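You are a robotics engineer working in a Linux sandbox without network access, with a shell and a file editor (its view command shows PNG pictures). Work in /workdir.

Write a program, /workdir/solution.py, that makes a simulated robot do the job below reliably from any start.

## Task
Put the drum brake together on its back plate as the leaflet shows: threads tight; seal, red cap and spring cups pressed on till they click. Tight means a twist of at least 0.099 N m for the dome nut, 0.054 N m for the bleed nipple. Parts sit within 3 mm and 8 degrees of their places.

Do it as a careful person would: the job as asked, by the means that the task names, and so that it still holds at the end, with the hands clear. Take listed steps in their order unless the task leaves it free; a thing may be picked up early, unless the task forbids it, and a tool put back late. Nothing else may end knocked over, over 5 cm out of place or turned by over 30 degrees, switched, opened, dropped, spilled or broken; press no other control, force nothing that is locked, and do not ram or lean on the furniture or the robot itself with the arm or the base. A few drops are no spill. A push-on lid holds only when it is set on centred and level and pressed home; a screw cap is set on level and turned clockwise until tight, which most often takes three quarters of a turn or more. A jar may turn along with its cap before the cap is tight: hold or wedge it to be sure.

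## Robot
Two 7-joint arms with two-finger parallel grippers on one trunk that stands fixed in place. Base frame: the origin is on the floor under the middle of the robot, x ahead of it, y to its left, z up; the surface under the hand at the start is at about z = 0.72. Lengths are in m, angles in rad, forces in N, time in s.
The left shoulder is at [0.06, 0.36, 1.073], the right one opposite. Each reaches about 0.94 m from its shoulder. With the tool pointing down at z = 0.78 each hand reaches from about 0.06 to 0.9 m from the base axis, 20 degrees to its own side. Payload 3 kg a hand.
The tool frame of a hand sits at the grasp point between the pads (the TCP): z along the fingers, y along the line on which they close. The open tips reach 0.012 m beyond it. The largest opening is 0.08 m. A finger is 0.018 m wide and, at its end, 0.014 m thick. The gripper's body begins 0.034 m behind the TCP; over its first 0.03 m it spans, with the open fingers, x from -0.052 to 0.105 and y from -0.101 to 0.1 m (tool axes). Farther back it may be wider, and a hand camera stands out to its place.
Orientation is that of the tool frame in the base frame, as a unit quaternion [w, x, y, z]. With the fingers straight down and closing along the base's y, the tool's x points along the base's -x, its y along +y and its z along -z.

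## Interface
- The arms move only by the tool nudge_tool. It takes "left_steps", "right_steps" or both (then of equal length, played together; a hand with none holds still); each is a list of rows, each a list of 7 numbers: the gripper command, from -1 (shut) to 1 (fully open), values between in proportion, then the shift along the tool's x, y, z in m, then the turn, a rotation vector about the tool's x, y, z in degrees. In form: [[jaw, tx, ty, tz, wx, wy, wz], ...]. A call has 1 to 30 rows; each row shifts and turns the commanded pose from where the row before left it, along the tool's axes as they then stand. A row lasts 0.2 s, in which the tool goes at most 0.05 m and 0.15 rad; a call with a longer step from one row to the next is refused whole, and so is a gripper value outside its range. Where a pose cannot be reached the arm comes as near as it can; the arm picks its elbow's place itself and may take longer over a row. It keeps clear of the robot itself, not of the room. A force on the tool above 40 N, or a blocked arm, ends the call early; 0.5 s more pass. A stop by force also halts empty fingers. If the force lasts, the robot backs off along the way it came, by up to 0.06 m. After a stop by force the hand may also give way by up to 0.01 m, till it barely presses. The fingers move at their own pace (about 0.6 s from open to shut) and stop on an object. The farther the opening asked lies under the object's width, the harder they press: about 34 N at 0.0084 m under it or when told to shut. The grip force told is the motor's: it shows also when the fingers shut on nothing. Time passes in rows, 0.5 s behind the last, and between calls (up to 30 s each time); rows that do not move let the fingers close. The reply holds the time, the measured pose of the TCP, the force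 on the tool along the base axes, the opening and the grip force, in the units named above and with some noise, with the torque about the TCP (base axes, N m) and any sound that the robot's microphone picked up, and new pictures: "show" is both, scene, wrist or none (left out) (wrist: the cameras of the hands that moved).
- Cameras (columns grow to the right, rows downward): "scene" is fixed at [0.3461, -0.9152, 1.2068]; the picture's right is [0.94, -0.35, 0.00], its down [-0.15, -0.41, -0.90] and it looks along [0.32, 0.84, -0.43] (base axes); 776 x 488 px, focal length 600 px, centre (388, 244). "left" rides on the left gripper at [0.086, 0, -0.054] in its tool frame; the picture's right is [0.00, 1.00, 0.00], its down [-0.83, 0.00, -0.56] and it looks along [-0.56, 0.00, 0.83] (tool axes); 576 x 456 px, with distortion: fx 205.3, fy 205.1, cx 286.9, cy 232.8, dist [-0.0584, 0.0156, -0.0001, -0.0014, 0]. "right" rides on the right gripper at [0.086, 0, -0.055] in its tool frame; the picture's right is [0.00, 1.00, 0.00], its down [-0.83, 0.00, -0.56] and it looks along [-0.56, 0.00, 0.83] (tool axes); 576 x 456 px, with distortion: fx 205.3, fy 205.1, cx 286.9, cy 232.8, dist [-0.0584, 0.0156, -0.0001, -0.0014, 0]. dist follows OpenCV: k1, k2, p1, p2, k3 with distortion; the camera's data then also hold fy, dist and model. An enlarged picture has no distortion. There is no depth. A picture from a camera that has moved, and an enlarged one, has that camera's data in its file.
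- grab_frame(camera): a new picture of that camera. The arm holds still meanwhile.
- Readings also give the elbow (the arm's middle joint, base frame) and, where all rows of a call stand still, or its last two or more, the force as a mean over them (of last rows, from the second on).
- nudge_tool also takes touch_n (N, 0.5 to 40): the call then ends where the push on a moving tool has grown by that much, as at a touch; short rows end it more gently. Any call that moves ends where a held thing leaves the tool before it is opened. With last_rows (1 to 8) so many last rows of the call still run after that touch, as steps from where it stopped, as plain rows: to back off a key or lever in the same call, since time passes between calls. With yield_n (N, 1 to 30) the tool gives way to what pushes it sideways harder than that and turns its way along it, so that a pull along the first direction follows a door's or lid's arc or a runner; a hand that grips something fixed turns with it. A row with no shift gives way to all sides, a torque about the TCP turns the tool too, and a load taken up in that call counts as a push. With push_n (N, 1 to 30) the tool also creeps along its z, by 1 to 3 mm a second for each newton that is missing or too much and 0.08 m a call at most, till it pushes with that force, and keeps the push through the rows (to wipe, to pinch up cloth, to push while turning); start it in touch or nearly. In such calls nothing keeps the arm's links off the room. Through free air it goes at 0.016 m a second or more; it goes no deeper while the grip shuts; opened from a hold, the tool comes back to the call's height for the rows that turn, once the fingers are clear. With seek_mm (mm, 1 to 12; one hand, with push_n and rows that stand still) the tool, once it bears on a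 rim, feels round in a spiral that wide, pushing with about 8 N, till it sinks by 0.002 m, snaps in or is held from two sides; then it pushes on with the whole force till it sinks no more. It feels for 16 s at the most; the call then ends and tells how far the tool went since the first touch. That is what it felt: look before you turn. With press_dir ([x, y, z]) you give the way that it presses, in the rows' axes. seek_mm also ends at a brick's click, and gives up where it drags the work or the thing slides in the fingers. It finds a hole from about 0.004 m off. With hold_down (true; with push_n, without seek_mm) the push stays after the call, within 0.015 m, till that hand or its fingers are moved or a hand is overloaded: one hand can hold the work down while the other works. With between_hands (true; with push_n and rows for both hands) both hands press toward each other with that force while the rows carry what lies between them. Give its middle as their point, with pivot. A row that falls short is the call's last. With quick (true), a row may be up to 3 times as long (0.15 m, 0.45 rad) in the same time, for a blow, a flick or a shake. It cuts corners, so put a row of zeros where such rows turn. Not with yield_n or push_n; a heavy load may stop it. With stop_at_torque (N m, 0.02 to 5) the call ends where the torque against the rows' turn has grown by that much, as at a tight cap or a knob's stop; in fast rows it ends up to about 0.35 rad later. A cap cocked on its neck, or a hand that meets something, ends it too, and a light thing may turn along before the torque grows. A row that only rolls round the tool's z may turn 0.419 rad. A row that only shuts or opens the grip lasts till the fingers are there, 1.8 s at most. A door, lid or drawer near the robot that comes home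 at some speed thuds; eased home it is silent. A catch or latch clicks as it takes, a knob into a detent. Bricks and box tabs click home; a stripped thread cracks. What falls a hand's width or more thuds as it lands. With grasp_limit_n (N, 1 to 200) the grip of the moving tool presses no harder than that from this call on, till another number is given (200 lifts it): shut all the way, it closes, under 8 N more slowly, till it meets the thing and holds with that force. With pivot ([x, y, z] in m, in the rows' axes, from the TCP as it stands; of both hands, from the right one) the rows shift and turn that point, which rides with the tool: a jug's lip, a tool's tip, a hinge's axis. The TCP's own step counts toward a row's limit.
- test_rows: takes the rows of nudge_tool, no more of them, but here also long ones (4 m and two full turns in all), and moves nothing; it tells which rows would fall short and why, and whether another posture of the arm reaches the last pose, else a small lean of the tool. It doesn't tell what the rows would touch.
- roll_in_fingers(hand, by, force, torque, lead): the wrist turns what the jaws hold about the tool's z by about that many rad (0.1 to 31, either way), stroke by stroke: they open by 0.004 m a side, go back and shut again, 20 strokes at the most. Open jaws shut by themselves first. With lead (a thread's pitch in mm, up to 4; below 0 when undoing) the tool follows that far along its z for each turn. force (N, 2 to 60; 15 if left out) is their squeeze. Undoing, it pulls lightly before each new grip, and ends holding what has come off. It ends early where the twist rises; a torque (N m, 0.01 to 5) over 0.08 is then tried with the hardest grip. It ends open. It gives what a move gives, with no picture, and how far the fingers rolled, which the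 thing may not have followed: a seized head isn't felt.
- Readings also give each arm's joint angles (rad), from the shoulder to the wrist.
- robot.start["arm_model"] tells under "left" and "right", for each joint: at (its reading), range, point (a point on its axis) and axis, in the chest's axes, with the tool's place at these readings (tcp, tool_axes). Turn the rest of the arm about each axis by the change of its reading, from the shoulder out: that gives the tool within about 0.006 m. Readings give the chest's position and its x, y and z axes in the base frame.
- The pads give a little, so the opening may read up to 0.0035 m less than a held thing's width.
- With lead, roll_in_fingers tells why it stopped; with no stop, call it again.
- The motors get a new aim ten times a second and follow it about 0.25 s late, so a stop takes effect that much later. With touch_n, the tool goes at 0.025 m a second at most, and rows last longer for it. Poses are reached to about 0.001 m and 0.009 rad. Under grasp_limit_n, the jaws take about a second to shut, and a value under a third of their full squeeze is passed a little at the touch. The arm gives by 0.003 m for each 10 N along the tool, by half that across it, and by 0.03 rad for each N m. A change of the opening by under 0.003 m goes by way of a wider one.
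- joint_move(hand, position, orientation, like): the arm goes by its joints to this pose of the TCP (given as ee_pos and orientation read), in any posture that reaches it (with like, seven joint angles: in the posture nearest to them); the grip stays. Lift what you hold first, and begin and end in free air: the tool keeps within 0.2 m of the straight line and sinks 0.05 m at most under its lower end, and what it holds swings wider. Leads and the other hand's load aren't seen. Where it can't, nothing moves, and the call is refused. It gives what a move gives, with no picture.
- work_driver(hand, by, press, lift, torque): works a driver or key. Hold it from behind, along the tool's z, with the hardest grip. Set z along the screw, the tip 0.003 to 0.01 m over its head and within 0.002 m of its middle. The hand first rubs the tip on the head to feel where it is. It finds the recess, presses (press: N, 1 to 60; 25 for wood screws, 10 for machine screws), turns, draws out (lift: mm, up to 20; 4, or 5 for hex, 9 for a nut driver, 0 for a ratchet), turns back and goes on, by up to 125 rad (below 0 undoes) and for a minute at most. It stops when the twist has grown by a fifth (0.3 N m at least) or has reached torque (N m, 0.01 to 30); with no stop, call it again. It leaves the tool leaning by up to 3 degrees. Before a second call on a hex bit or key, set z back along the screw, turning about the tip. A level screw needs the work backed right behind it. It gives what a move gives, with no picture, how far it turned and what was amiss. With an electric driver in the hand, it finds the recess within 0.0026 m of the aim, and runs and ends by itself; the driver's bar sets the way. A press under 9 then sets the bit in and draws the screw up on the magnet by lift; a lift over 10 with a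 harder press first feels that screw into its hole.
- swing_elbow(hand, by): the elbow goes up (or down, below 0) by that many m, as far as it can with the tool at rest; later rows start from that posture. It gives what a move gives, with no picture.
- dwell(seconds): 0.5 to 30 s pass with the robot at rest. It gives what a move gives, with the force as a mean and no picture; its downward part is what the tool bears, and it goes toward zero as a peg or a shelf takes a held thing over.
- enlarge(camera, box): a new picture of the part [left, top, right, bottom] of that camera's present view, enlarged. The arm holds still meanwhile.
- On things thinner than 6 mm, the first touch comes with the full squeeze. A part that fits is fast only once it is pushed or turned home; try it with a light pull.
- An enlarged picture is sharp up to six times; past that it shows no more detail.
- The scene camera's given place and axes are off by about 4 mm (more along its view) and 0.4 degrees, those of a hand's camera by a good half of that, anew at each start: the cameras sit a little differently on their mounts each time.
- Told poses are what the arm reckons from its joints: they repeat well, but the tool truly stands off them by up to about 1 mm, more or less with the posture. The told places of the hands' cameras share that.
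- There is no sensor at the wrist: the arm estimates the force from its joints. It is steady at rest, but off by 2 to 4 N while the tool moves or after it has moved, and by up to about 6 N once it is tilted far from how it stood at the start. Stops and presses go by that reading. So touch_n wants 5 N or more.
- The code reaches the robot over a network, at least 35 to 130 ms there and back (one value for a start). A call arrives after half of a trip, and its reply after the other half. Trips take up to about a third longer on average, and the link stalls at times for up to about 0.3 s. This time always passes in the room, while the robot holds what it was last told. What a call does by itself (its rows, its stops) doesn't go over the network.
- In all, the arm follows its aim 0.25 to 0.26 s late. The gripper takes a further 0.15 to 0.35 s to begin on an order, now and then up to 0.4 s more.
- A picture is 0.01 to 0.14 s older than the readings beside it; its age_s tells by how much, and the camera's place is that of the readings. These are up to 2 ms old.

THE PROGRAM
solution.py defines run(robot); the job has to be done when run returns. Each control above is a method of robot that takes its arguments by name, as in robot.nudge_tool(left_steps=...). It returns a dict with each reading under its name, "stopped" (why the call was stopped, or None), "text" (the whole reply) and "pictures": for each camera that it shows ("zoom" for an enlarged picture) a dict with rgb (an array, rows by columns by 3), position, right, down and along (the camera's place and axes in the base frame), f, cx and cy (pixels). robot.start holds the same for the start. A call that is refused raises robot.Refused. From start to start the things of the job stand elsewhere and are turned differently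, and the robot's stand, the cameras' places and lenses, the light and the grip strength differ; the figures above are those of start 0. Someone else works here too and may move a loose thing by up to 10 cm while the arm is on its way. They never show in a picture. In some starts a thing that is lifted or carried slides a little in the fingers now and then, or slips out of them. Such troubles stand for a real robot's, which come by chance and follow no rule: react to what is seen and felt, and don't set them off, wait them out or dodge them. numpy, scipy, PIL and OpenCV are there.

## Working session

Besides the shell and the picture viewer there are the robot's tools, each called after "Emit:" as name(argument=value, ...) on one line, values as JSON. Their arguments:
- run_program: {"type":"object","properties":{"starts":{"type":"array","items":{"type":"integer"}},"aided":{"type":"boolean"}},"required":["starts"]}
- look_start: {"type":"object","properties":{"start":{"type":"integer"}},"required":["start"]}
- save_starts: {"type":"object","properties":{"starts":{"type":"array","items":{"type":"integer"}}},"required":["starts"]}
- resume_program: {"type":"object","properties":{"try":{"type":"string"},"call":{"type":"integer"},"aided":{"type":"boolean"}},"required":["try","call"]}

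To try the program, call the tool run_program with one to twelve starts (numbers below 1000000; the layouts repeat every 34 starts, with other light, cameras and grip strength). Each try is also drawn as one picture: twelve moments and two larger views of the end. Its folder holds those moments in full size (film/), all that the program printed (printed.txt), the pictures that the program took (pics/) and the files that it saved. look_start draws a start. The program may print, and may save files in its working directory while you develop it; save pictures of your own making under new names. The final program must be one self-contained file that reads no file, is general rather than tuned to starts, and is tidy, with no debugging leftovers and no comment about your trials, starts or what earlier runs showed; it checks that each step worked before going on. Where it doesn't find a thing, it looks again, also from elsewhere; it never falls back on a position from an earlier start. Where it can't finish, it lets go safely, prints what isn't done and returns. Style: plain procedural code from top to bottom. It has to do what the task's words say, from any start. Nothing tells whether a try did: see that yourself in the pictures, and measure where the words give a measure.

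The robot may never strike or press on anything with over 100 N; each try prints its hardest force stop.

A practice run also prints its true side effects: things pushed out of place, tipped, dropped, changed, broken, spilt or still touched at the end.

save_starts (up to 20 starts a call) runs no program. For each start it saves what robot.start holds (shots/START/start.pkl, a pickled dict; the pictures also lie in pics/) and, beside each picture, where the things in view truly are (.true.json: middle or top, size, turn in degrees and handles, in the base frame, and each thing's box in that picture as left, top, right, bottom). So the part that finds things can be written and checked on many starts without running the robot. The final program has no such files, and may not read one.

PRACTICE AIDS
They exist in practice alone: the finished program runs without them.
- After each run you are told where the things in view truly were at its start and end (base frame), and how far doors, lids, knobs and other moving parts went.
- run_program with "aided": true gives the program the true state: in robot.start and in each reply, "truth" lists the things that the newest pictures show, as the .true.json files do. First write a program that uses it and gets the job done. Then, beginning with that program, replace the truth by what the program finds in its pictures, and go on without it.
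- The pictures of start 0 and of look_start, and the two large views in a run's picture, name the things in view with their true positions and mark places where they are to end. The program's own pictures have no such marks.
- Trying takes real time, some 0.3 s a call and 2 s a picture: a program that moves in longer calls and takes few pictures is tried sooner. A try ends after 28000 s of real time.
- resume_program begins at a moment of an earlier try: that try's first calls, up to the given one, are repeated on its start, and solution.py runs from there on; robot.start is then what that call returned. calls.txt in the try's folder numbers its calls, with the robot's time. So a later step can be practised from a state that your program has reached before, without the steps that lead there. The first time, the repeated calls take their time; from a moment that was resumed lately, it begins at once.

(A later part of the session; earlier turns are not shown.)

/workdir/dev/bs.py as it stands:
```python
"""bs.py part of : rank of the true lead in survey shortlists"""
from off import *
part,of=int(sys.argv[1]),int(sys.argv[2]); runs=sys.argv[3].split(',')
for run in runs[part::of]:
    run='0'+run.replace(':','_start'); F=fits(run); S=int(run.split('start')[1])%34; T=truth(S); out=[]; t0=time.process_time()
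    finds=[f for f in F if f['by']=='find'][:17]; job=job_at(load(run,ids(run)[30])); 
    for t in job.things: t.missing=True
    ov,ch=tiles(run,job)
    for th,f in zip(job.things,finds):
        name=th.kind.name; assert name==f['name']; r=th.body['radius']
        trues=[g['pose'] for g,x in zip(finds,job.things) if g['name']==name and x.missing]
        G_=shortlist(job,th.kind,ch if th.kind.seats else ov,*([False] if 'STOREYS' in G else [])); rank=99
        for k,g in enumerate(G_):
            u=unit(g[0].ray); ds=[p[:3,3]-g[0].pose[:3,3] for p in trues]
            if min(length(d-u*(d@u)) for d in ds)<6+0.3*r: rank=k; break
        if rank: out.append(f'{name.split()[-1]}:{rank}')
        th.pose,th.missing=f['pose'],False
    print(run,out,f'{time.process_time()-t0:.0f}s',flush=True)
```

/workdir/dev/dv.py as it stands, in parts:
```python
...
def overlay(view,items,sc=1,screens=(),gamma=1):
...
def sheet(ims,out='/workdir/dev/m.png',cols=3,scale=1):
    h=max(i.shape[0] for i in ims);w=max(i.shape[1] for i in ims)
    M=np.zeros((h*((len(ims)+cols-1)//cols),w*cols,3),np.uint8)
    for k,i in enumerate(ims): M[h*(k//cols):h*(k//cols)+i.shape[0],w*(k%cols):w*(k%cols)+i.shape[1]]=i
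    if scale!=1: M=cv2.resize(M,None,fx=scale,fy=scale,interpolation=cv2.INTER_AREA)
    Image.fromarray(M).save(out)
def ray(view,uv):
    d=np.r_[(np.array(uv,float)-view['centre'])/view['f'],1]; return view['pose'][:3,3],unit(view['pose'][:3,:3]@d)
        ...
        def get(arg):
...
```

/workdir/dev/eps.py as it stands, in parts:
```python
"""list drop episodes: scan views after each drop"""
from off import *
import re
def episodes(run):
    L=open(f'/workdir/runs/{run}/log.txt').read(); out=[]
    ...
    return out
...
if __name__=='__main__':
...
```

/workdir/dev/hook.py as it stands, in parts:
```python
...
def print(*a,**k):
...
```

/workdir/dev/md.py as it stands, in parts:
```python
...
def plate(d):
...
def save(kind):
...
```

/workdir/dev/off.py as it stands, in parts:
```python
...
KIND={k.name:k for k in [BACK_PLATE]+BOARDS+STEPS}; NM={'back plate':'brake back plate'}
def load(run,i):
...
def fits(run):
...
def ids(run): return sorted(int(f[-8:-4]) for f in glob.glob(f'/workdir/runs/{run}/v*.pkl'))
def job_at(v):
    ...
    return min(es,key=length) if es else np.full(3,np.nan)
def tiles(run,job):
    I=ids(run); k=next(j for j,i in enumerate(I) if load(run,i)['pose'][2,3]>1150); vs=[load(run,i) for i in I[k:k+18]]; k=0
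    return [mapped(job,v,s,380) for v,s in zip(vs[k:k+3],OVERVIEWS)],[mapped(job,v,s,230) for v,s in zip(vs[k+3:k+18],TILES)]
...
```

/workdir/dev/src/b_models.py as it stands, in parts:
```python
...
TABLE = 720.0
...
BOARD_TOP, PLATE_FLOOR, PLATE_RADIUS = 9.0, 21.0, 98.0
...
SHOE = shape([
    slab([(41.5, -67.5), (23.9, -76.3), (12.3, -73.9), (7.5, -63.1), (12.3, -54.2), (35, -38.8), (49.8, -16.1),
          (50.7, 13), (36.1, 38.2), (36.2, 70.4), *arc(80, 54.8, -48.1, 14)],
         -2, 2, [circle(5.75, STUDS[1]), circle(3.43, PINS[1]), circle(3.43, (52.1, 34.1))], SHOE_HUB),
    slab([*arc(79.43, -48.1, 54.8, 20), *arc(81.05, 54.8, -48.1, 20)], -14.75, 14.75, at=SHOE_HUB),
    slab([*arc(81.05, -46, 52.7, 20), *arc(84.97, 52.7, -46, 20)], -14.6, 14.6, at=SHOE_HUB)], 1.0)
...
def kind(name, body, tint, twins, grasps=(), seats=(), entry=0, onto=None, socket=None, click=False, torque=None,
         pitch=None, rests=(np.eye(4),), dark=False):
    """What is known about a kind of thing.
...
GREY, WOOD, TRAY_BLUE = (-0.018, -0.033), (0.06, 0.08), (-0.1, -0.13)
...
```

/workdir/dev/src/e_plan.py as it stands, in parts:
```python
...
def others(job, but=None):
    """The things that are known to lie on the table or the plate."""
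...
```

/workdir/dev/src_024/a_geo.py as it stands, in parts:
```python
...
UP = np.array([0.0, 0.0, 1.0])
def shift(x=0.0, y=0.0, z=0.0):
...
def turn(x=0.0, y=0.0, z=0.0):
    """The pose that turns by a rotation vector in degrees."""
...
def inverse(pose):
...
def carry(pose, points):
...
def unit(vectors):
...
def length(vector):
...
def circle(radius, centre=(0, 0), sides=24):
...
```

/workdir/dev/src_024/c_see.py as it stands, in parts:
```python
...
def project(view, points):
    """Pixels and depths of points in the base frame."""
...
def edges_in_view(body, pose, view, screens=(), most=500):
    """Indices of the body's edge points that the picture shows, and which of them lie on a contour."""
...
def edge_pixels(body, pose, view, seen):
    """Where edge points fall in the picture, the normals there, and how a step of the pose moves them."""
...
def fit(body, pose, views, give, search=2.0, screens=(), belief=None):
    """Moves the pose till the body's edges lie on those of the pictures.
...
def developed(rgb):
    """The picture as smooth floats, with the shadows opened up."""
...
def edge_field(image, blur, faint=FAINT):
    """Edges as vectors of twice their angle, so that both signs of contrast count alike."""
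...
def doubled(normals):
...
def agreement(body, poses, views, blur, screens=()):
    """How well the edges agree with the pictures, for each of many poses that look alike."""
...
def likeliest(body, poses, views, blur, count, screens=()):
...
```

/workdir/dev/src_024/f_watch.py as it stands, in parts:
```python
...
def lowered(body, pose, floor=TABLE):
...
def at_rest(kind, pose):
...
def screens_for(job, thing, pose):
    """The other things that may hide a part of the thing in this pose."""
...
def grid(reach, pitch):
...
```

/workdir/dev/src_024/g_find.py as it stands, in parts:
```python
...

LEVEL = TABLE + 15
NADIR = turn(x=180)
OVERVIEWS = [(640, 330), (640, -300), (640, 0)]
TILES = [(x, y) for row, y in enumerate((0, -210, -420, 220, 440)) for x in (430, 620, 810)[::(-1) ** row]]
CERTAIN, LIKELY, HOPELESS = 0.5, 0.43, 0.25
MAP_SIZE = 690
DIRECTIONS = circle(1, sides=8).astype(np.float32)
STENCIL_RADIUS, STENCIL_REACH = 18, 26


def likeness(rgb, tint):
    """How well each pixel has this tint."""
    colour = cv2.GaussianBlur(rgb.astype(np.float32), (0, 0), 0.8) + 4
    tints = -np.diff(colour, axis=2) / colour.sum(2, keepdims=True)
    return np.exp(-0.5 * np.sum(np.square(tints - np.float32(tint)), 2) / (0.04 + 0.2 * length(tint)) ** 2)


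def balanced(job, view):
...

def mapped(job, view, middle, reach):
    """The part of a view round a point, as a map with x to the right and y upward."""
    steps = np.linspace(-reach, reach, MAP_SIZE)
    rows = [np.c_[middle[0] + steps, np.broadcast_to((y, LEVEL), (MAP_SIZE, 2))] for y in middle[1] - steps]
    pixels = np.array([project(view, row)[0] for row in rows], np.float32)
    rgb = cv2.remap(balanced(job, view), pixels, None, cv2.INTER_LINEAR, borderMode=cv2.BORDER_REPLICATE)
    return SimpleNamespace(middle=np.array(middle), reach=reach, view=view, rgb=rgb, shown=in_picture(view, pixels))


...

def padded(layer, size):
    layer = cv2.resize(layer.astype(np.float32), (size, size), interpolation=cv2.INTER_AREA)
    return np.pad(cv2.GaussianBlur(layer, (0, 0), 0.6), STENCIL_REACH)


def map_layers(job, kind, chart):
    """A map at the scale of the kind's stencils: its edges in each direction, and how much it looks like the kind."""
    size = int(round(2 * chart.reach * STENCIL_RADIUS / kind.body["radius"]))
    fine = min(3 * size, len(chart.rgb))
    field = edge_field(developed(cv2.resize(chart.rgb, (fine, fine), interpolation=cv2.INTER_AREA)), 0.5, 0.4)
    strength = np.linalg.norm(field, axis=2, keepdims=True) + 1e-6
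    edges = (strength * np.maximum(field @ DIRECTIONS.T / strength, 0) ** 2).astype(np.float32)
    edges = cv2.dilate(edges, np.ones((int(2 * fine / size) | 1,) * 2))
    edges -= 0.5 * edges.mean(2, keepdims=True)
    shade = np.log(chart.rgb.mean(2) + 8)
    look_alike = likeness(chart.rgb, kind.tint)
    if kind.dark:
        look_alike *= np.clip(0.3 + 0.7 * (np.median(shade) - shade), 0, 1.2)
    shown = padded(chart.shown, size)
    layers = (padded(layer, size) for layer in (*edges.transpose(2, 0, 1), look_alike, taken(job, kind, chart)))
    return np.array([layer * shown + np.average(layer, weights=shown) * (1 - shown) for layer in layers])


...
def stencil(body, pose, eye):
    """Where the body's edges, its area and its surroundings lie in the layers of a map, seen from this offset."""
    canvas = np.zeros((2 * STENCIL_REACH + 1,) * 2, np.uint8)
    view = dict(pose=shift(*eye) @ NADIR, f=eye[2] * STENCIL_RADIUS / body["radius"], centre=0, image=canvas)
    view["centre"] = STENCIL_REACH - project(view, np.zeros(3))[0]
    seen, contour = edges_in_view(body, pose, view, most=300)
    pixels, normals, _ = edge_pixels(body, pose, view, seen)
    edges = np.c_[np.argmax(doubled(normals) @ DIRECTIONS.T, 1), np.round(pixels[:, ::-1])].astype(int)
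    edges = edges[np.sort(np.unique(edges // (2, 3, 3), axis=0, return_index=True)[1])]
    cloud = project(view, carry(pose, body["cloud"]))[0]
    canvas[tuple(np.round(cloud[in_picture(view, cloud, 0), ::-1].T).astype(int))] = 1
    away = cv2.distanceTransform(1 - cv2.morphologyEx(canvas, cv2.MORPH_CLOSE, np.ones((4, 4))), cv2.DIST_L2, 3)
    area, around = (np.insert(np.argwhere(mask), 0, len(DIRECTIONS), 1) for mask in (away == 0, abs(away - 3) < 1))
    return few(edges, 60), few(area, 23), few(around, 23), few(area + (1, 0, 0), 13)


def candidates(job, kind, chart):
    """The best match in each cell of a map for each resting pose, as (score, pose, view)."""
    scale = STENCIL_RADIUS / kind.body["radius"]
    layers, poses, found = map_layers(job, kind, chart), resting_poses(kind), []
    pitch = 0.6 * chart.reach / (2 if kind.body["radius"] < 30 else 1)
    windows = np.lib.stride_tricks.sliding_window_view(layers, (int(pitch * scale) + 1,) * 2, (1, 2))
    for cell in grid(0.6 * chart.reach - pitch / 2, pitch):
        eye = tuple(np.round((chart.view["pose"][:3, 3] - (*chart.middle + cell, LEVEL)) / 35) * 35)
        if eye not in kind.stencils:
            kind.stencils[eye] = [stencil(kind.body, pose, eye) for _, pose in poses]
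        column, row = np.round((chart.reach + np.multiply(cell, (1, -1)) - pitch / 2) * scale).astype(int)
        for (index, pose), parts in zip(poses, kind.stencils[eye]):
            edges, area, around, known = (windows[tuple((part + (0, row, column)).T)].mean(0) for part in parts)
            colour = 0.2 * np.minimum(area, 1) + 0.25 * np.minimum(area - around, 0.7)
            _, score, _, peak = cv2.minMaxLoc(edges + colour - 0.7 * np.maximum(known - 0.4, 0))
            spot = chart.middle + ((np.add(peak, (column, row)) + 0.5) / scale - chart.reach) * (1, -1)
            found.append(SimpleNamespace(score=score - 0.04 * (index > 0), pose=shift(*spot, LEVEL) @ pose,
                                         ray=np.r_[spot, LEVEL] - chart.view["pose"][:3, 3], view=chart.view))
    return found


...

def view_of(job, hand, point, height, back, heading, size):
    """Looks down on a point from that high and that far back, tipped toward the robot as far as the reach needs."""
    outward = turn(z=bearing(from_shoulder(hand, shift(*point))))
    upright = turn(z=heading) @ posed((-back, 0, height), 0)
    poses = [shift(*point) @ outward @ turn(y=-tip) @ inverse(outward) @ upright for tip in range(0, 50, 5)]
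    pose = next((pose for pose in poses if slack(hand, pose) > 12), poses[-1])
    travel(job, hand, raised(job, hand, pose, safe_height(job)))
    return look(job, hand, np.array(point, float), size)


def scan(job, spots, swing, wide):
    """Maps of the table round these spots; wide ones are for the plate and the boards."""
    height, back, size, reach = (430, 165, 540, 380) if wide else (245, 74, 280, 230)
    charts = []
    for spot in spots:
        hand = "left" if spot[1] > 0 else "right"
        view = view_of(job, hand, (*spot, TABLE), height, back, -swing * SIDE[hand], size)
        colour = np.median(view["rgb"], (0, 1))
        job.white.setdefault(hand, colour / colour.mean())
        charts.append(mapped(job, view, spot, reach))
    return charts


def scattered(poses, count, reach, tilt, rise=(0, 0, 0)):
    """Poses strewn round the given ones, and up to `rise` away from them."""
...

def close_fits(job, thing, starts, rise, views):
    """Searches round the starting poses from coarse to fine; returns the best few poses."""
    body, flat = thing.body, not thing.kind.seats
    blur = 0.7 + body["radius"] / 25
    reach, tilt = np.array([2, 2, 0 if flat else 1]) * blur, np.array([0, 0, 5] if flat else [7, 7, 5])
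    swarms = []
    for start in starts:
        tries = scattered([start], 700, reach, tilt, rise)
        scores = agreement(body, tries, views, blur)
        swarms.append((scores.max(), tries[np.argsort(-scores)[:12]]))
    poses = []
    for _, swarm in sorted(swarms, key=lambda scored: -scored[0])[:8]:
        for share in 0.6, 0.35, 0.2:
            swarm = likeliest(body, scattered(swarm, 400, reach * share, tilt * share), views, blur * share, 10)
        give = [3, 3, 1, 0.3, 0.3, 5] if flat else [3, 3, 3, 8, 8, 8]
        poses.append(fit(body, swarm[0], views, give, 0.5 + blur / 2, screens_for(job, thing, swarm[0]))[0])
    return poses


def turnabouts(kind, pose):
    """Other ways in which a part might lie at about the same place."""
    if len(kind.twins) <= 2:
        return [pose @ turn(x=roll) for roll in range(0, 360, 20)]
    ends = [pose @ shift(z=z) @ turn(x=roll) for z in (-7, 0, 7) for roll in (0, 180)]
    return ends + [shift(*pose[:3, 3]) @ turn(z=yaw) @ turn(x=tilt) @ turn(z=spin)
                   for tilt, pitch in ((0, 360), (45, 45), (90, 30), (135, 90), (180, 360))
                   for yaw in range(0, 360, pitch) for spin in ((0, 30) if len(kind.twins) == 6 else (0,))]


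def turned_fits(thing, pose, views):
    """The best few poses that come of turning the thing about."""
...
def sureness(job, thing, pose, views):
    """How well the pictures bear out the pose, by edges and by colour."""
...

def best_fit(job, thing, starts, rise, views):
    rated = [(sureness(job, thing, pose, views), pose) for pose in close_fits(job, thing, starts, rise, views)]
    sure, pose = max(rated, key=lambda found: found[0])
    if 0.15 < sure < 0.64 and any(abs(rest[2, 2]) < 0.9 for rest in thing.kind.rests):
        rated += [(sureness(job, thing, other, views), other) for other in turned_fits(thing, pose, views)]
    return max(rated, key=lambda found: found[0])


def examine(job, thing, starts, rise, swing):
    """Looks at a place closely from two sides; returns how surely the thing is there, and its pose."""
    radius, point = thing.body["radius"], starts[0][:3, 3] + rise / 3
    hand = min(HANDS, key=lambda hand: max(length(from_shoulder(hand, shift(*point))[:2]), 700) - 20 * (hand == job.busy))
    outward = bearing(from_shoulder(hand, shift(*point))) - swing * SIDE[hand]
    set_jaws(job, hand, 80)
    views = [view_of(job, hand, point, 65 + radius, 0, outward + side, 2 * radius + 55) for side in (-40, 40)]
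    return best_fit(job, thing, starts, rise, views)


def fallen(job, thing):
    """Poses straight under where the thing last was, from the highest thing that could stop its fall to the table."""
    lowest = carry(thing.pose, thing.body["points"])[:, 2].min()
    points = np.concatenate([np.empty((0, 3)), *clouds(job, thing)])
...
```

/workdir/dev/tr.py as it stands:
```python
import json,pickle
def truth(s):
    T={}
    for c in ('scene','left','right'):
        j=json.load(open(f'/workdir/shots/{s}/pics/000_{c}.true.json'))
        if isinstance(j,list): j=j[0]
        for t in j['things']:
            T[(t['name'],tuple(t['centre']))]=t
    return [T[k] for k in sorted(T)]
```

```bash
cd /workdir/dev; python3 - <<'EOF'
s=open('src/g_find.py').read()
a=s.index('LEVEL = TABLE + 15'); b=s.index('def likeness')
s=s[:a]+'''NADIR = turn(x=180)
OVERVIEWS = [(640, 330), (640, -300), (640, 0)]
TILES = [(x, y) for row, y in enumerate((0, -210, -420, 220, 440)) for x in (430, 620, 810)[::(-1) ** row]]
OUTSKIRTS = [(x, side * y) for side in (1, -1) for x, y in ((810, 640), (620, 640), (430, 640), (250, 520), (250, 310), (250, 100))]
CERTAIN, LIKELY, HOPELESS = 0.5, 0.43, 0.25
MAP_SIZE = 690
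DIRECTIONS = circle(1, sides=8).astype(np.float32)
STENCIL_RADIUS, STENCIL_REACH = 18, 26

# The table and the plate: the height of each floor, and that at which things on it are mapped.
STOREYS = [(TABLE, TABLE + 15), (TABLE + PLATE_FLOOR, TABLE + 43)]


'''+s[b:]
a=s.index('def mapped'); b=s.index('def padded')
s=s[:a]+'''def plan_view(eye, point, scale, size):
    """A blank view straight down from the eye, with the point in its middle and that many pixels to a mm there."""
    view = dict(pose=shift(*eye) @ NADIR, f=(eye[2] - point[2]) * scale, centre=0, image=np.zeros((size, size), np.uint8))
    view["centre"] = (size - 1) / 2 - project(view, point)[0]
    return view


def redrawn(picture, view, plan):
    """A picture of one view as another from the same place would show it."""
    old, new = (np.c_[np.eye(3, 2) * each["f"], [*each["centre"], 1]] @ each["pose"][:3, :3].T for each in (view, plan))
    return cv2.warpPerspective(picture, new @ inverse(old), plan["image"].shape, borderMode=cv2.BORDER_REPLICATE)


def known_edges(job, plan):
    """The edges of the things that are known already, as vectors of twice their angle."""
    field = np.zeros((*plan["image"].shape, 2), np.float32)
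    for thing in others(job):
        seen, _ = edges_in_view(thing.body, thing.pose, plan, most=2500)
        pixels, normals, _ = edge_pixels(thing.body, thing.pose, plan, seen)
        for pixel, vector in zip(pixels.round().astype(int).tolist(), doubled(normals).tolist()):
            cv2.circle(field, pixel, 3, vector, -1)
    return field


'''+s[b:]
a=s.index('def map_layers'); b=s.index('def few')
s=s[:a]+'''def map_layers(job, kind, chart, level):
    """A map at the scale of the kind's stencils: its unexplained edges in each direction, its colour and the tray."""
    plan = plan_view(chart.view["pose"][:3, 3], np.r_[chart.middle, level], MAP_SIZE / 2 / chart.reach, MAP_SIZE)
    rgb = redrawn(balanced(job, chart.view), chart.view, plan)
    size = int(round(2 * chart.reach * STENCIL_RADIUS / kind.body["radius"]))
    fine = min(3 * size, MAP_SIZE)
    small, known = (cv2.resize(layer, (fine, fine), interpolation=cv2.INTER_AREA) for layer in (rgb, known_edges(job, plan)))
    field = edge_field(developed(small), 0.5, 0.4)
    strength = np.linalg.norm(field, axis=2, keepdims=True) + 1e-6
    novelty = 1 - 0.85 * np.maximum(np.sum(field * known, 2, keepdims=True) / strength, 0) ** 2
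    edges = (novelty * strength * np.maximum(field @ DIRECTIONS.T / strength, 0) ** 2).astype(np.float32)
    edges = cv2.dilate(edges, np.ones((int(2 * fine / size) | 1,) * 2))
    edges -= 0.5 * edges.mean(2, keepdims=True)
    shade = np.log(rgb.mean(2) + 8)
    look_alike = likeness(rgb, kind.tint)
    if kind.dark:
        look_alike *= np.clip(0.3 + 0.7 * (np.median(shade) - shade), 0, 1.2)
    tray = cv2.blur(np.float32(likeness(rgb, TRAY_BLUE) > 0.65), (91, 91)) > 0.25
    shown = padded(redrawn(np.pad(np.ones_like(chart.view["rgb"][6:, 6:, 0]), 3), chart.view, plan), size)
    layers = (padded(layer, size) for layer in (*edges.transpose(2, 0, 1), look_alike, tray))
    return np.array([layer * shown + np.average(layer, weights=shown) * (1 - shown) for layer in layers])


def lying_poses(kind, askew):
    """All the ways in which a thing may lie, as far as they look different, each after a handicap for being unusual.

    askew: a large part may also lean on something.
    """
    large = kind.body["radius"] > 30
    tilts = [(0, 0)]
    if askew and large and kind.seats:
        tilts += [*circle(24, sides=6), *circle(48, sides=10), *circle(76, sides=12)]
    ways, seen, twins = [], np.empty((0, 9)), np.array(kind.twins)
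    for tilt, (index, rest), yaw in product(tilts, enumerate(kind.rests), range(0, 360, 10 if large else 15)):
        pose, leans = turn(z=yaw) @ turn(*tilt) @ rest, any(tilt)
        if (seen @ pose[:3, :3].ravel()).max(initial=0) < (2.95 if leans else 2.98):
            ways.append((0.04 * (index > 0) + 0.04 * leans, pose))
            seen = np.r_[seen, (pose @ twins)[:, :3, :3].reshape(-1, 9)]
    return ways


'''+s[b:]
s=s.replace('''    canvas = np.zeros((2 * STENCIL_REACH + 1,) * 2, np.uint8)
    view = dict(pose=shift(*eye) @ NADIR, f=eye[2] * STENCIL_RADIUS / body["radius"], centre=0, image=canvas)
    view["centre"] = STENCIL_REACH - project(view, np.zeros(3))[0]
    seen, contour = edges''','''    view = plan_view(eye, np.zeros(3), STENCIL_RADIUS / body["radius"], 2 * STENCIL_REACH + 1)
    canvas = view["image"]
    seen, _ = edges''')
a=s.index('def candidates'); b=s.index('def view_of')
s=s[:a]+'''def leads_in(job, kind, chart, floor, level, ways):
    """The best matches in each cell of a map, for a thing that lies on this floor in one of these ways."""
    scale, eye = STENCIL_RADIUS / kind.body["radius"], chart.view["pose"][:3, 3]
    layers, leads = map_layers(job, kind, chart, level), []
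    pitch = 0.6 * chart.reach / (2 if kind.body["radius"] < 30 else 1)
    windows = np.lib.stride_tricks.sliding_window_view(layers, (int(pitch * scale) + 1,) * 2, (1, 2))
    for cell in grid(0.6 * chart.reach - pitch / 2, pitch):
        offset = tuple(np.round((eye - (*chart.middle + cell, level)) / 35) * 35)
        stencils = kind.stencils.setdefault(offset, [])
        stencils += [stencil(kind.body, pose, offset) for _, pose in ways[len(stencils):]]
        column, row = np.round((chart.reach + np.multiply(cell, (1, -1)) - pitch / 2) * scale).astype(int)
        found = []
        for (handicap, pose), parts in zip(ways, stencils):
            edges, area, around, tray = (windows[tuple((part + (0, row, column)).T)].mean(0) for part in parts)
            colour = 0.2 * np.minimum(area, 1) + 0.25 * np.minimum(area - around, 0.7)
            _, score, _, peak = cv2.minMaxLoc(edges + colour - 0.7 * np.maximum(tray - 0.4, 0))
            spot = np.r_[chart.middle + ((np.add(peak, (column, row)) + 0.5) / scale - chart.reach) * (1, -1), level]
            if floor == TABLE or length(spot[:2] - job.plate.pose[:2, 3]) < PLATE_RADIUS + 10:
                found.append(SimpleNamespace(score=score - handicap, pose=shift(*spot) @ pose, ray=spot - eye,
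                                             floor=floor, view=chart.view))
        leads += sorted(found, key=lambda lead: -lead.score)[:80]
    return leads


def grounded(kind, lead, above=0):
    """The lead's pose, moved along its line of sight till the thing lies on its floor, or that far above."""
    drop = lowered(kind.body, lead.pose, lead.floor + above)[2, 3] - lead.pose[2, 3]
    return shift(*lead.ray / lead.ray[2] * drop) @ lead.pose


def shortlist(job, kind, charts, askew):
    """Groups of leads, one for each place where the thing may be, the likeliest first.

    askew: the thing may have come to rest anyhow, also on the plate.
    """
    radius, ways, leads, groups = kind.body["radius"], lying_poses(kind, askew), [], []
    for chart in charts:
        on_plate = askew and kind.seats and length(chart.middle - job.plate.pose[:2, 3]) < 190
        for floor, level in STOREYS[:2 if on_plate else 1]:
            leads += leads_in(job, kind, chart, floor, level, ways)
    leads.sort(key=lambda lead: -lead.score)
    spots = np.array([lead.pose[:2, 3] for lead in leads])
    unused = np.ones(len(leads), bool)
    rays, eyes = unit(np.array([lead.ray for lead in leads])), np.array([lead.view["pose"][:3, 3] for lead in leads])
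    for known in others(job):
        if known.kind is kind:
            unused &= np.linalg.norm(np.cross(known.pose[:3, 3] - eyes, rays), axis=1) > min(0.6 * radius, 15)
    while unused.any() and len(groups) < (40 if radius < 30 else 12):
        near = np.flatnonzero(unused & (np.linalg.norm(spots - spots[unused.argmax()], axis=1) < 4 + 0.4 * radius))
        unused[near] = False
        group = [leads[index] for index in near[:24]]
        met = max(fit(kind.body, grounded(kind, lead, 5), [lead.view], [3, 3, 8, 5, 5, 8], 1 + radius / 15)[1]
                  for lead in group[:4])
        groups.append((group[0].score + met, group))
    return [group for _, group in sorted(groups, key=lambda scored: -scored[0])]


'''+s[b:]
s=s.replace("charts.append(mapped(job, view, spot, reach))","charts.append(SimpleNamespace(middle=np.array(spot), reach=reach, view=view))")
open('src/g_find.py','w').write(s)
s=open('off.py').read()
s=s.replace("def tiles(run,job):","def mapped(job,v,s,r): return SimpleNamespace(middle=np.array(s),reach=r,view=v)\ndef tiles(run,job):")
open('off.py','w').write(s)
EOF
cat h0.txt h1.txt
```

```text
024_start37 [] 193s
024_start45 [] 179s
024_start52 [] 174s
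024_start40 [] 198s
024_start46 ['nut:1'] 174s
024_start53 [] 172s
```

```bash
cd /workdir/dev; cat > bd.py <<'EOF'
"""bd.py part of [filter]: rank of the true lead after drops"""
from off import *
from eps import episodes
TRUE={('102',175):(494,-1,729),('102',426):(521,-121,726),('102',711):(628,-113,784),('106',174):(273,-352,733),('106',296):(515,-166,726),('106',656):(599,44,762),
('110',247):(559,-121,751),('110',306):(667,-59,726),('110',512):(506,12,728),('110',765):(573,107,752),('110',875):(613,58,761),('110',1138):(604,55,772),('102',660):(632,50,748),('106',608):(522,86,735),('110',1025):(570,-83,737)}
E=[e for r in ('024_start102','024_start106','024_start110','022_start36','022_start43') for e in episodes(r)]
if len(sys.argv)>3: E=[e for e in E if str(e[2]) in sys.argv[3].split(',')]
def chart(v):
    o=v['pose'][:3,3]; d=v['pose'][:3,:3]@np.r_[((288,228)-v['centre'])/v['f'],1]; return mapped(None,v,(o+d*(720-o[2])/d[2])[:2],230)
for run,name,c,e,ok in E[int(sys.argv[1])::int(sys.argv[2])]:
    vs=[v for v in (load(run,i) for i in ids(run) if c<i<=min(e,c+150)) if v['pose'][2,3]>985]
    if not vs: continue
    t=TRUE.get((run[9:],c)) or [f for f in fits(run) if f['by']=='find' and f['call']==e][0]['pose'][:3,3]
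    job=job_at(vs[0]); kind=KIND[name]; r=kind.body['radius']; res=[]
    for n in sorted({min(2,len(vs)),min(17,len(vs))}):
        if n>2 and c not in(174,189,330) and ok: continue
        t0=time.process_time(); G_=shortlist(job,kind,[chart(v) for v in vs[:n]],True); rank=99; info=''
        for k,g in enumerate(G_):
            u=unit(g[0].ray); d=t-carry(g[0].pose,(kind.body['points'].min(0)+kind.body['points'].max(0))/2)
            if length(d-u*(d@u))<6+0.3*r: rank=k; info=f'{g[0].score:.2f} fl{g[0].floor:.0f} up{g[0].pose[2,:3].round(1)}'; break
        res.append(f'n{n} rank {rank} {info} top {G_[0][0].score:.2f} {time.process_time()-t0:.0f}s')
        if n<=2: pickle.dump([[(grounded(kind,l),l.ray) for l in g] for g in G_],open(f'/tmp/leads_{run[9:]}_{c}.pkl','wb'))
    print(run[9:],c,name,np.round(t),' | '.join(res),flush=True)
EOF
sleep 200; cat h0.txt h1.txt; ps aux | grep bs.py | wc -l
```

```text
024_start37 [] 193s
024_start45 [] 179s
024_start52 [] 174s
024_start102 [] 173s
024_start110 [] 169s
022_start43 [] 171s
024_start40 [] 198s
024_start46 ['nut:1'] 174s
024_start53 [] 172s
024_start106 [] 174s
022_start36 [] 169s
022_start48 ['nipple:7'] 172s
2
```

```bash
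cd /workdir/dev; cat h0.txt h1.txt | sort > sv_old.txt; export OMP_NUM_THREADS=1; time (timeout 560 python3 bd.py 0 2 > d0.txt 2>&1 & timeout 560 python3 bd.py 1 2 > d1.txt 2>&1; wait); cat d0.txt d1.txt | sort
```

```text
102 175 hub seal [494  -1 729] n1 rank 0 0.95 fl720 up[0. 0. 1.] top 0.95 6s
102 426 bleed nipple [ 521 -121  726] n1 rank 0 0.33 fl720 up[0. 1. 0.] top 0.33 7s
102 660 brake shoe [632  50 748] n2 rank 0 0.79 fl720 up[0. 0. 1.] top 0.79 60s
102 711 brake shoe [ 628 -113  784] n2 rank 0 0.73 fl741 up[0. 0. 1.] top 0.73 78s | n17 rank 1 0.77 fl741 up[-0.4 -0.2  0.9] top 0.68 89s
106 174 wheel cylinder [ 273 -352  733] n2 rank 99  top 0.38 58s | n17 rank 99  top 0.42 59s
106 296 bleed nipple [ 515 -166  726] n1 rank 3 0.37 fl720 up[0. 0. 1.] top 0.43 5s
106 608 brake shoe [522  86 735] n1 rank 0 0.74 fl720 up[0. 0. 1.] top 0.74 41s
106 656 brake shoe [599  44 762] n2 rank 0 0.67 fl720 up[-0.4 -0.6  0.7] top 0.67 45s | n17 rank 3 0.73 fl720 up[0. 0. 1.] top 0.66 31s
110 1025 dome nut [570 -83 737] n1 rank 0 0.38 fl720 up[0. 0. 1.] top 0.38 7s
110 1138 dome nut [604  55 772] n2 rank 0 0.55 fl741 up[0. 0. 1.] top 0.55 10s | n17 rank 0 0.59 fl741 up[0. 0. 1.] top 0.59 23s
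110 247 wheel cylinder [ 559 -121  751] n1 rank 0 0.72 fl720 up[0. 0. 1.] top 0.72 5s
110 306 bleed nipple [667 -59 726] n1 rank 0 0.32 fl720 up[0. 1. 0.] top 0.32 5s
110 512 dust cap [506  12 728] n1 rank 0 0.74 fl720 up[ 0.  0. -1.] top 0.74 6s
110 765 brake shoe [573 107 752] n2 rank 0 0.68 fl741 up[-0.5  0.8  0.2] top 0.68 54s
110 875 anchor link [613  58 761] n2 rank 0 0.89 fl741 up[0. 0. 1.] top 0.89 31s | n17 rank 2 0.89 fl741 up[0. 0. 1.] top 0.88 38s
36 145 dome nut [ 534. -103.  727.] n1 rank 0 0.54 fl720 up[0. 0. 1.] top 0.54 3s
36 456 anchor link [ 674. -238.  731.] n1 rank 0 0.99 fl720 up[0. 0. 1.] top 0.99 10s
43 161 hub seal [405.  28. 726.] n1 rank 0 0.87 fl720 up[0. 0. 1.] top 0.87 6s
43 189 hub seal [619.  38. 754.] n2 rank 99  top 0.48 5s | n17 rank 0 0.75 fl741 up[0. 0. 1.] top 0.75 14s
43 330 wheel cylinder [ 761. -472.  735.] n2 rank 99  top 0.37 30s | n17 rank 0 0.59 fl720 up[-0.4 -0.6  0.7] top 0.59 64s
real	7m44.427s
user	13m13.881s
sys	0m3.183s
```

```bash
cd /workdir/dev; cat > vl.py <<'EOF'
"""vl.py S:call ... : draw first leads of first groups"""
from off import *
ims=[]
for a in sys.argv[1:]:
    s,c=a.split(':'); run=('024' if int(s)>99 else '022')+'_start'+s; Gs=pickle.load(open(f'/tmp/leads_{s}_{c}.pkl','rb'))
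    v=next(v for v in (load(run,i) for i in ids(run) if i>int(c)) if v['pose'][2,3]>985)
    for k in range(3): ims.append(overlay(v,[(SHOE,Gs[k][0][0])],gamma=.75))
sheet(ims,cols=3)
EOF
python3 vl.py 102:711 106:656 110:765
```

```text
(no output)
```

View /workdir/dev/m.png

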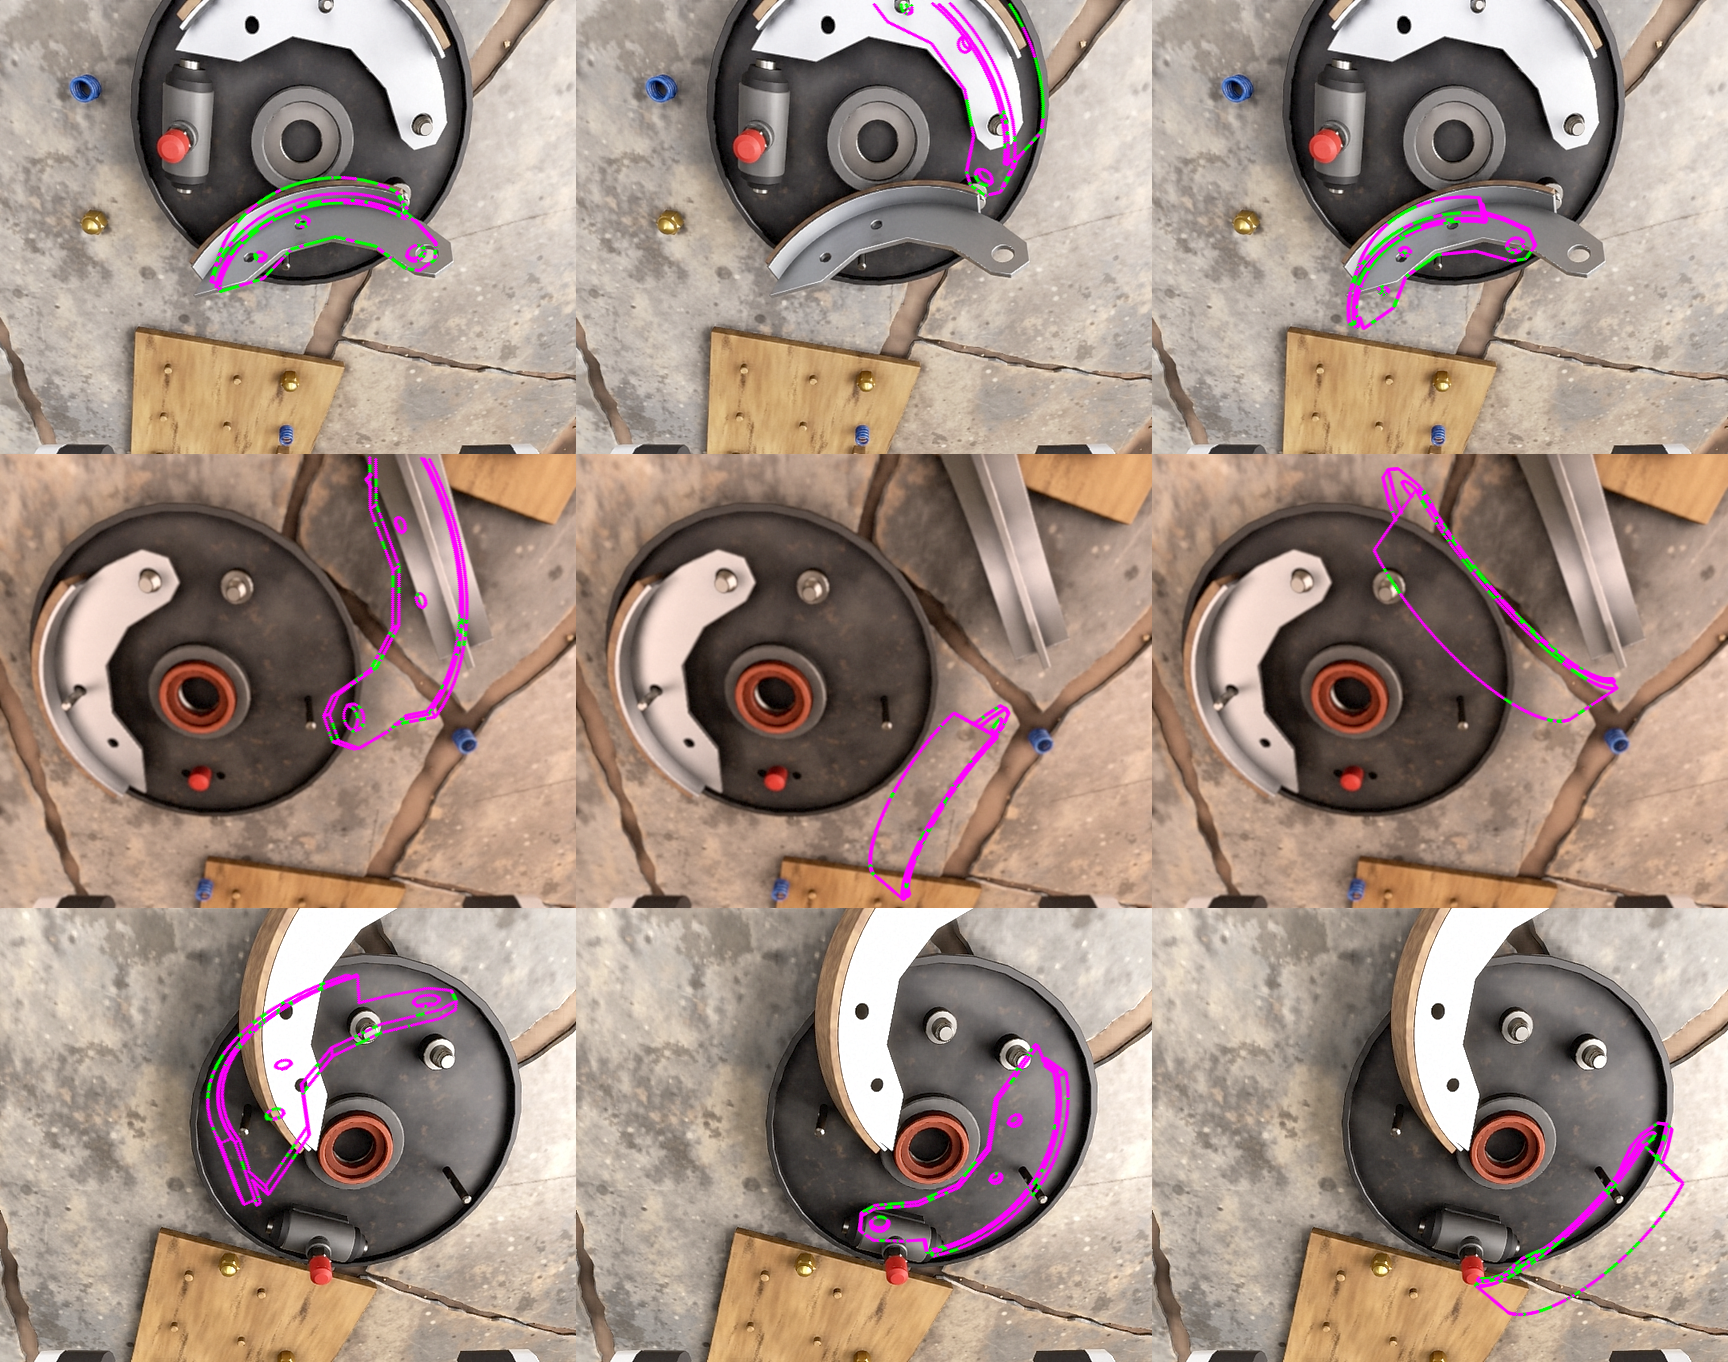

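```bash
cd /workdir/dev; cat > t50.py <<'EOF'
from off import *
from eps import episodes
def chart(v):
    o=v['pose'][:3,3]; d=v['pose'][:3,:3]@np.r_[((288,228)-v['centre'])/v['f'],1]; return mapped(None,v,(o+d*(720-o[2])/d[2])[:2],230)
ims=[]
for a in sys.argv[1:]:
    s,c,x,y=map(int,a.split(':')); run=f'024_start{s}'
    vs=[v for v in (load(run,i) for i in ids(run) if c<i<=c+150) if v['pose'][2,3]>985]
    job=job_at(vs[0]); kind=KIND['brake shoe']; cs=sorted(map(chart,vs),key=lambda ch:length(ch.middle-(x,y)))[:2]
    ways=lying_poses(kind,True); t0=time.process_time()
    L=sorted((l for ch in cs for fl,lv in STOREYS for l in leads_in(job,kind,ch,fl,lv,ways)),key=lambda l:-l.score)
    t1=time.process_time()
    R=[(*fit(SHOE,grounded(kind,l,5),[l.view],[6,6,20,15,15,10],6.3),k,l) for k,l in enumerate(L[:400])]
    R.sort(key=lambda r:-r[1]); print(a,len(ways),len(L),f'{t1-t0:.0f}s {time.process_time()-t1:.0f}s')
    for p,m,k,l in R[:6]: print('  ',k,f'{l.score:.2f} {m:.2f}',p[:3,3].round(),p[2,:3].round(2))
    ims+=[overlay(l.view,[(SHOE,p)],gamma=.75) for p,m,k,l in R[:2]]
sheet(ims,f'/tmp/t50_{s}.png',cols=2,scale=.6)
EOF
export OMP_NUM_THREADS=1; python3 t50.py 102:711:628:-113 & python3 t50.py 106:656:599:44 110:765:573:107; wait; python3 -c "
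from PIL import Image
a,b=[Image.open(f'/tmp/t50_{s}.png') for s in (102,110)]
m=Image.new('RGB',(a.width+b.width,b.height)); m.paste(a,(0,0)); m.paste(b,(a.width,0)); m.save('/workdir/dev/m.png')"
```

```text
102:711:628:-113 1080 1280 79s 12s
   92 0.63 0.86 [614. -16. 757.] [-0. -0.  1.]
   100 0.62 0.86 [614. -16. 757.] [-0.   -0.01  1.  ]
   22 0.66 0.74 [ 628. -113.  785.] [-0.91  0.01  0.4 ]
   222 0.60 0.70 [ 628. -113.  783.] [-0.92 -0.01  0.39]
   11 0.67 0.70 [ 628. -113.  783.] [-0.92 -0.01  0.39]
   17 0.66 0.70 [ 628. -113.  783.] [-0.92 -0.01  0.39]
106:656:599:44 1080 1120 62s 12s
   26 0.63 0.61 [599.  43. 763.] [-0.96 -0.17 -0.22]
   13 0.65 0.57 [600.  45. 758.] [-0.97 -0.11 -0.24]
   157 0.57 0.46 [590.  -2. 760.] [ 0.85 -0.51  0.11]
   24 0.63 0.45 [622.  43. 714.] [ 0.77 -0.27  0.58]
   61 0.61 0.43 [570.  11. 784.] [0.83 0.52 0.22]
   171 0.57 0.43 [511. -10. 759.] [ 0.28 -0.23  0.93]
110:765:573:107 1080 1280 42s 12s
   2 0.77 0.72 [572.  47. 758.] [-0.   -0.01  1.  ]
   15 0.70 0.70 [665.  47. 754.] [ 0.02  0.02 -1.  ]
   7 0.71 0.70 [666.  47. 753.] [ 0.02  0.03 -1.  ]
   42 0.67 0.69 [666.  47. 753.] [ 0.01  0.03 -1.  ]
   10 0.71 0.68 [664.  47. 755.] [-0.01  0.   -1.  ]
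   69 0.66 0.67 [664.  47. 755.] [-0.01 -0.   -1.  ]
```

View /workdir/dev/m.png

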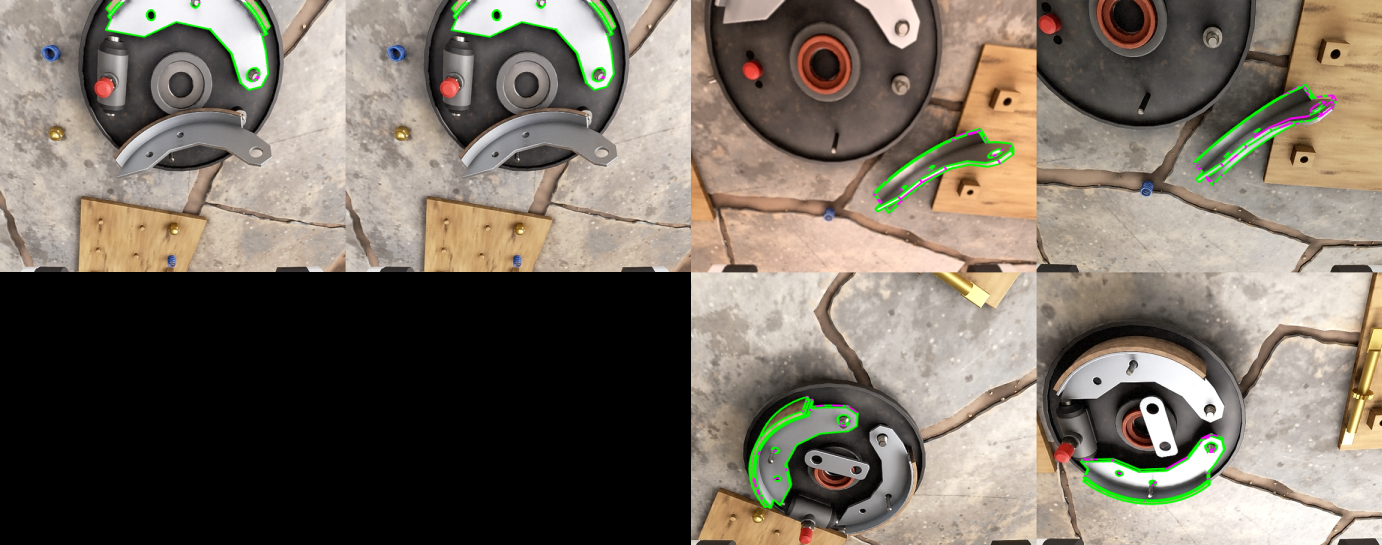

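```bash
cd /workdir/dev; python3 - <<'EOF'
s=open('src/g_find.py').read()
a=s.index('def grounded'); b=s.index('def view_of')
s=s[:a]+'''def grounded(body, pose, ray, floor):
    """The pose, moved along a line of sight till the body lies on the floor."""
    return shift(*ray / ray[2] * (lowered(body, pose, floor)[2, 3] - pose[2, 3])) @ pose


def is_known(job, kind, lead):
    """Whether the lead is in line with a thing of its kind that has been found already."""
    eye = lead.view["pose"][:3, 3]
    sight_line = unit(lead.pose[:3, 3] - eye)
    return any(length(np.cross(known.pose[:3, 3] - eye, sight_line)) < min(0.6 * kind.body["radius"], 15)
               for known in others(job) if known.kind is kind)


def shortlist(job, kind, charts, askew):
    """Groups of leads, one for each place where the thing may be, the likeliest first.

    askew: the thing may have come to rest anyhow, also on the plate.
    """
    radius, ways, leads, groups = kind.body["radius"], lying_poses(kind, askew), [], []
    for chart in charts:
        on_plate = askew and kind.seats and length(chart.middle - job.plate.pose[:2, 3]) < 190
        for floor, level in STOREYS[:2 if on_plate else 1]:
            leads += [lead for lead in leads_in(job, kind, chart, floor, level, ways) if not is_known(job, kind, lead)]
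    leads.sort(key=lambda lead: -lead.score)
    spots, unused = np.array([lead.pose[:2, 3] for lead in leads]), np.ones(len(leads), bool)
    tumbled = askew and kind.seats and radius > 30
    give = [6, 6, 20, 15, 15, 10] if tumbled else [3, 3, 8, 5, 5, 8]
    while unused.any() and len(groups) < (40 if radius < 30 else 12):
        near = np.flatnonzero(unused & (np.linalg.norm(spots - spots[unused.argmax()], axis=1) < 4 + 0.4 * radius))
        unused[near] = False
        group = [leads[index] for index in near[:24]]
        for lead in group if tumbled else group[:4]:
            start = grounded(kind.body, lead.pose, lead.ray, lead.floor + 4)
            lead.pose, met = fit(kind.body, start, [lead.view], give, 1 + radius / 15)
            lead.score += met * (2 if tumbled else 1) * (not is_known(job, kind, lead))
        groups.append(sorted(group, key=lambda lead: -lead.score))
    return sorted(groups, key=lambda group: -group[0].score)


'''+s[b:]
a=s.index('def close_fits'); b=s.index('def turnabouts')
s=s[:a]+'''def close_fits(job, thing, starts, views, blur, reach, tilt, rise=(0, 0, 0)):
    """Searches round the starting poses from coarse to fine; returns the best few poses."""
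    body, swarms, poses = thing.body, [], []
    for start in starts:
        tries = scattered([start], 700, reach, tilt, rise)
        scores = agreement(body, tries, views, blur)
        swarms.append((scores.max(), tries[np.argsort(-scores)[:12]]))
    for _, swarm in sorted(swarms, key=lambda scored: -scored[0])[:8]:
        for share in 0.6, 0.35, 0.2:
            tries = scattered(swarm, 400, np.multiply(reach, share), np.multiply(tilt, share))
            swarm = likeliest(body, tries, views, blur * share, 10)
        give = [3, 3, 3, 8, 8, 8] if thing.kind.seats else [3, 3, 1, 0.3, 0.3, 5]
        poses.append(fit(body, swarm[0], views, give, 0.5 + blur / 2, screens_for(job, thing, swarm[0]))[0])
    return poses


'''+s[b:]
a=s.index('def best_fit'); b=s.index('def examine')
s=s[:a]+'''def best_fit(job, thing, starts, rise, views):
    """How surely the thing is near these poses, and where: at rest on a floor, or else raised, tilted or turned about."""
    kind, body, blur = thing.kind, thing.body, 0.7 + thing.body["radius"] / 25

    def best(poses):
        return max(((sureness(job, thing, pose, views), pose) for pose in poses), key=lambda found: found[0])

    floors = TABLE + np.array([0, BOARD_TOP, PLATE_FLOOR] if kind.seats else [0])
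    resting = [grounded(body, at_rest(kind, start), rise + UP, floor) for start in starts[:10] for floor in floors]
    sharpness = 0.6 if kind.seats else 1
    sure, pose = best(close_fits(job, thing, resting, views, sharpness * blur, (1.5 * blur, 1.5 * blur, 0), (0, 0, 5)))
    if sure < 0.64 and kind.seats:
        poses = [fit(body, start, views, [3, 3, 6, 8, 8, 8], blur)[0] for start in starts[:3]]
        lowest = [grounded(body, start, rise + UP, TABLE) if rise.any() else start for start in starts]
        sure, pose = best([pose, *poses, *close_fits(job, thing, lowest, views, blur, np.array([2, 2, 1]) * blur, (7, 7, 5), rise)])
    if 0.15 < sure < 0.64 and any(abs(rest[2, 2]) < 0.9 for rest in kind.rests):
        sure, pose = best([pose, *turned_fits(thing, pose, views)])
    return sure, pose


'''+s[b:]
open('src/g_find.py','w').write(s)
EOF
export OMP_NUM_THREADS=1; time (python3 bx.py 0 2 hard > h0.txt & python3 bx.py 1 2 hard > h1.txt; wait); cat h0.txt h1.txt > hard_new.txt; wc -l hard_new.txt; grep BAD hard_new.txt | sort -k4,4; awk '{s+=$8; n++} END{print s/n}' hard_old.txt; awk '{s+=$8; n++} END{print s/n}' hard_new.txt
```

```text
74 hard_new.txt
BAD 20:2 135 cylinder was 0.20 now 0.23 e 2.0 8s [ 529. -458.  742.] [-0.1 -0.   1. ]
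BAD 24:106 319 nipple was 0.36 now 0.36 e 1.3 6s [ 515. -167.  727.] [ 0.  1. -0.]
BAD 24:106 341 nipple was 0.31 now 0.36 e 1.2 6s [ 515. -167.  727.] [-0.  1.  0.]
BAD 24:106 351 nipple was 0.49 now 0.49 e 0.6 11s [ 516. -167.  726.] [ 0.  1. -0.]
BAD 24:106 396 nipple was 0.31 now 0.32 e 1.4 7s [ 515. -167.  726.] [ 0.  1. -0.]
BAD 24:110 348 nipple was 0.48 now 0.48 e 0.6 6s [664. -58. 725.] [ 0.8  0.5 -0. ]
BAD 20:17 294 nut was 0.30 now 0.49 e 0.4 11s [ 648. -216.  728.] [ 0.4  0.9 -0. ]
BAD 20:7 274 nut was 0.00 now 0.46 e 1.9 11s [ 741. -460.  730.] [-0.  0.  1.]
BAD 24:46 142 nut was 0.50 now 0.50 e 1.7 8s [ 670. -250.  739.] [ 0. -0.  1.]
BAD 24:102 666 shoe was 0.47 now 0.47 e 8.4 7s [619.  45. 748.] [-0.1  0.1  1. ]
BAD 24:102 726 shoe was 0.30 now 0.30 e 48.6 8s [ 628. -118.  736.] [-0.1  0.   1. ]
BAD 24:102 750 shoe was 0.30 now 0.35 e 42.8 8s [ 627. -119.  742.] [-0.1  0.1  1. ]
BAD 24:102 757 shoe was 0.28 now 0.28 e 72.1 7s [669. -74. 740.] [-0.2 -0.  -1. ]
BAD 24:102 810 shoe was 0.27 now 0.29 e 59.3 8s [663. -86. 745.] [-0.1  0.   1. ]
BAD 24:106 671 shoe was 0.23 now 0.23 e 45.2 7s [636.  58. 739.] [-0.2 -0.1 -1. ]
BAD 20:4 175 spring was 0.48 now 0.48 e 1.3 8s [681. -71. 727.] [0.1 0.  1. ]
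0.508378
0.531351
real	5m51.818s
user	10m34.537s
sys	0m0.678s
```

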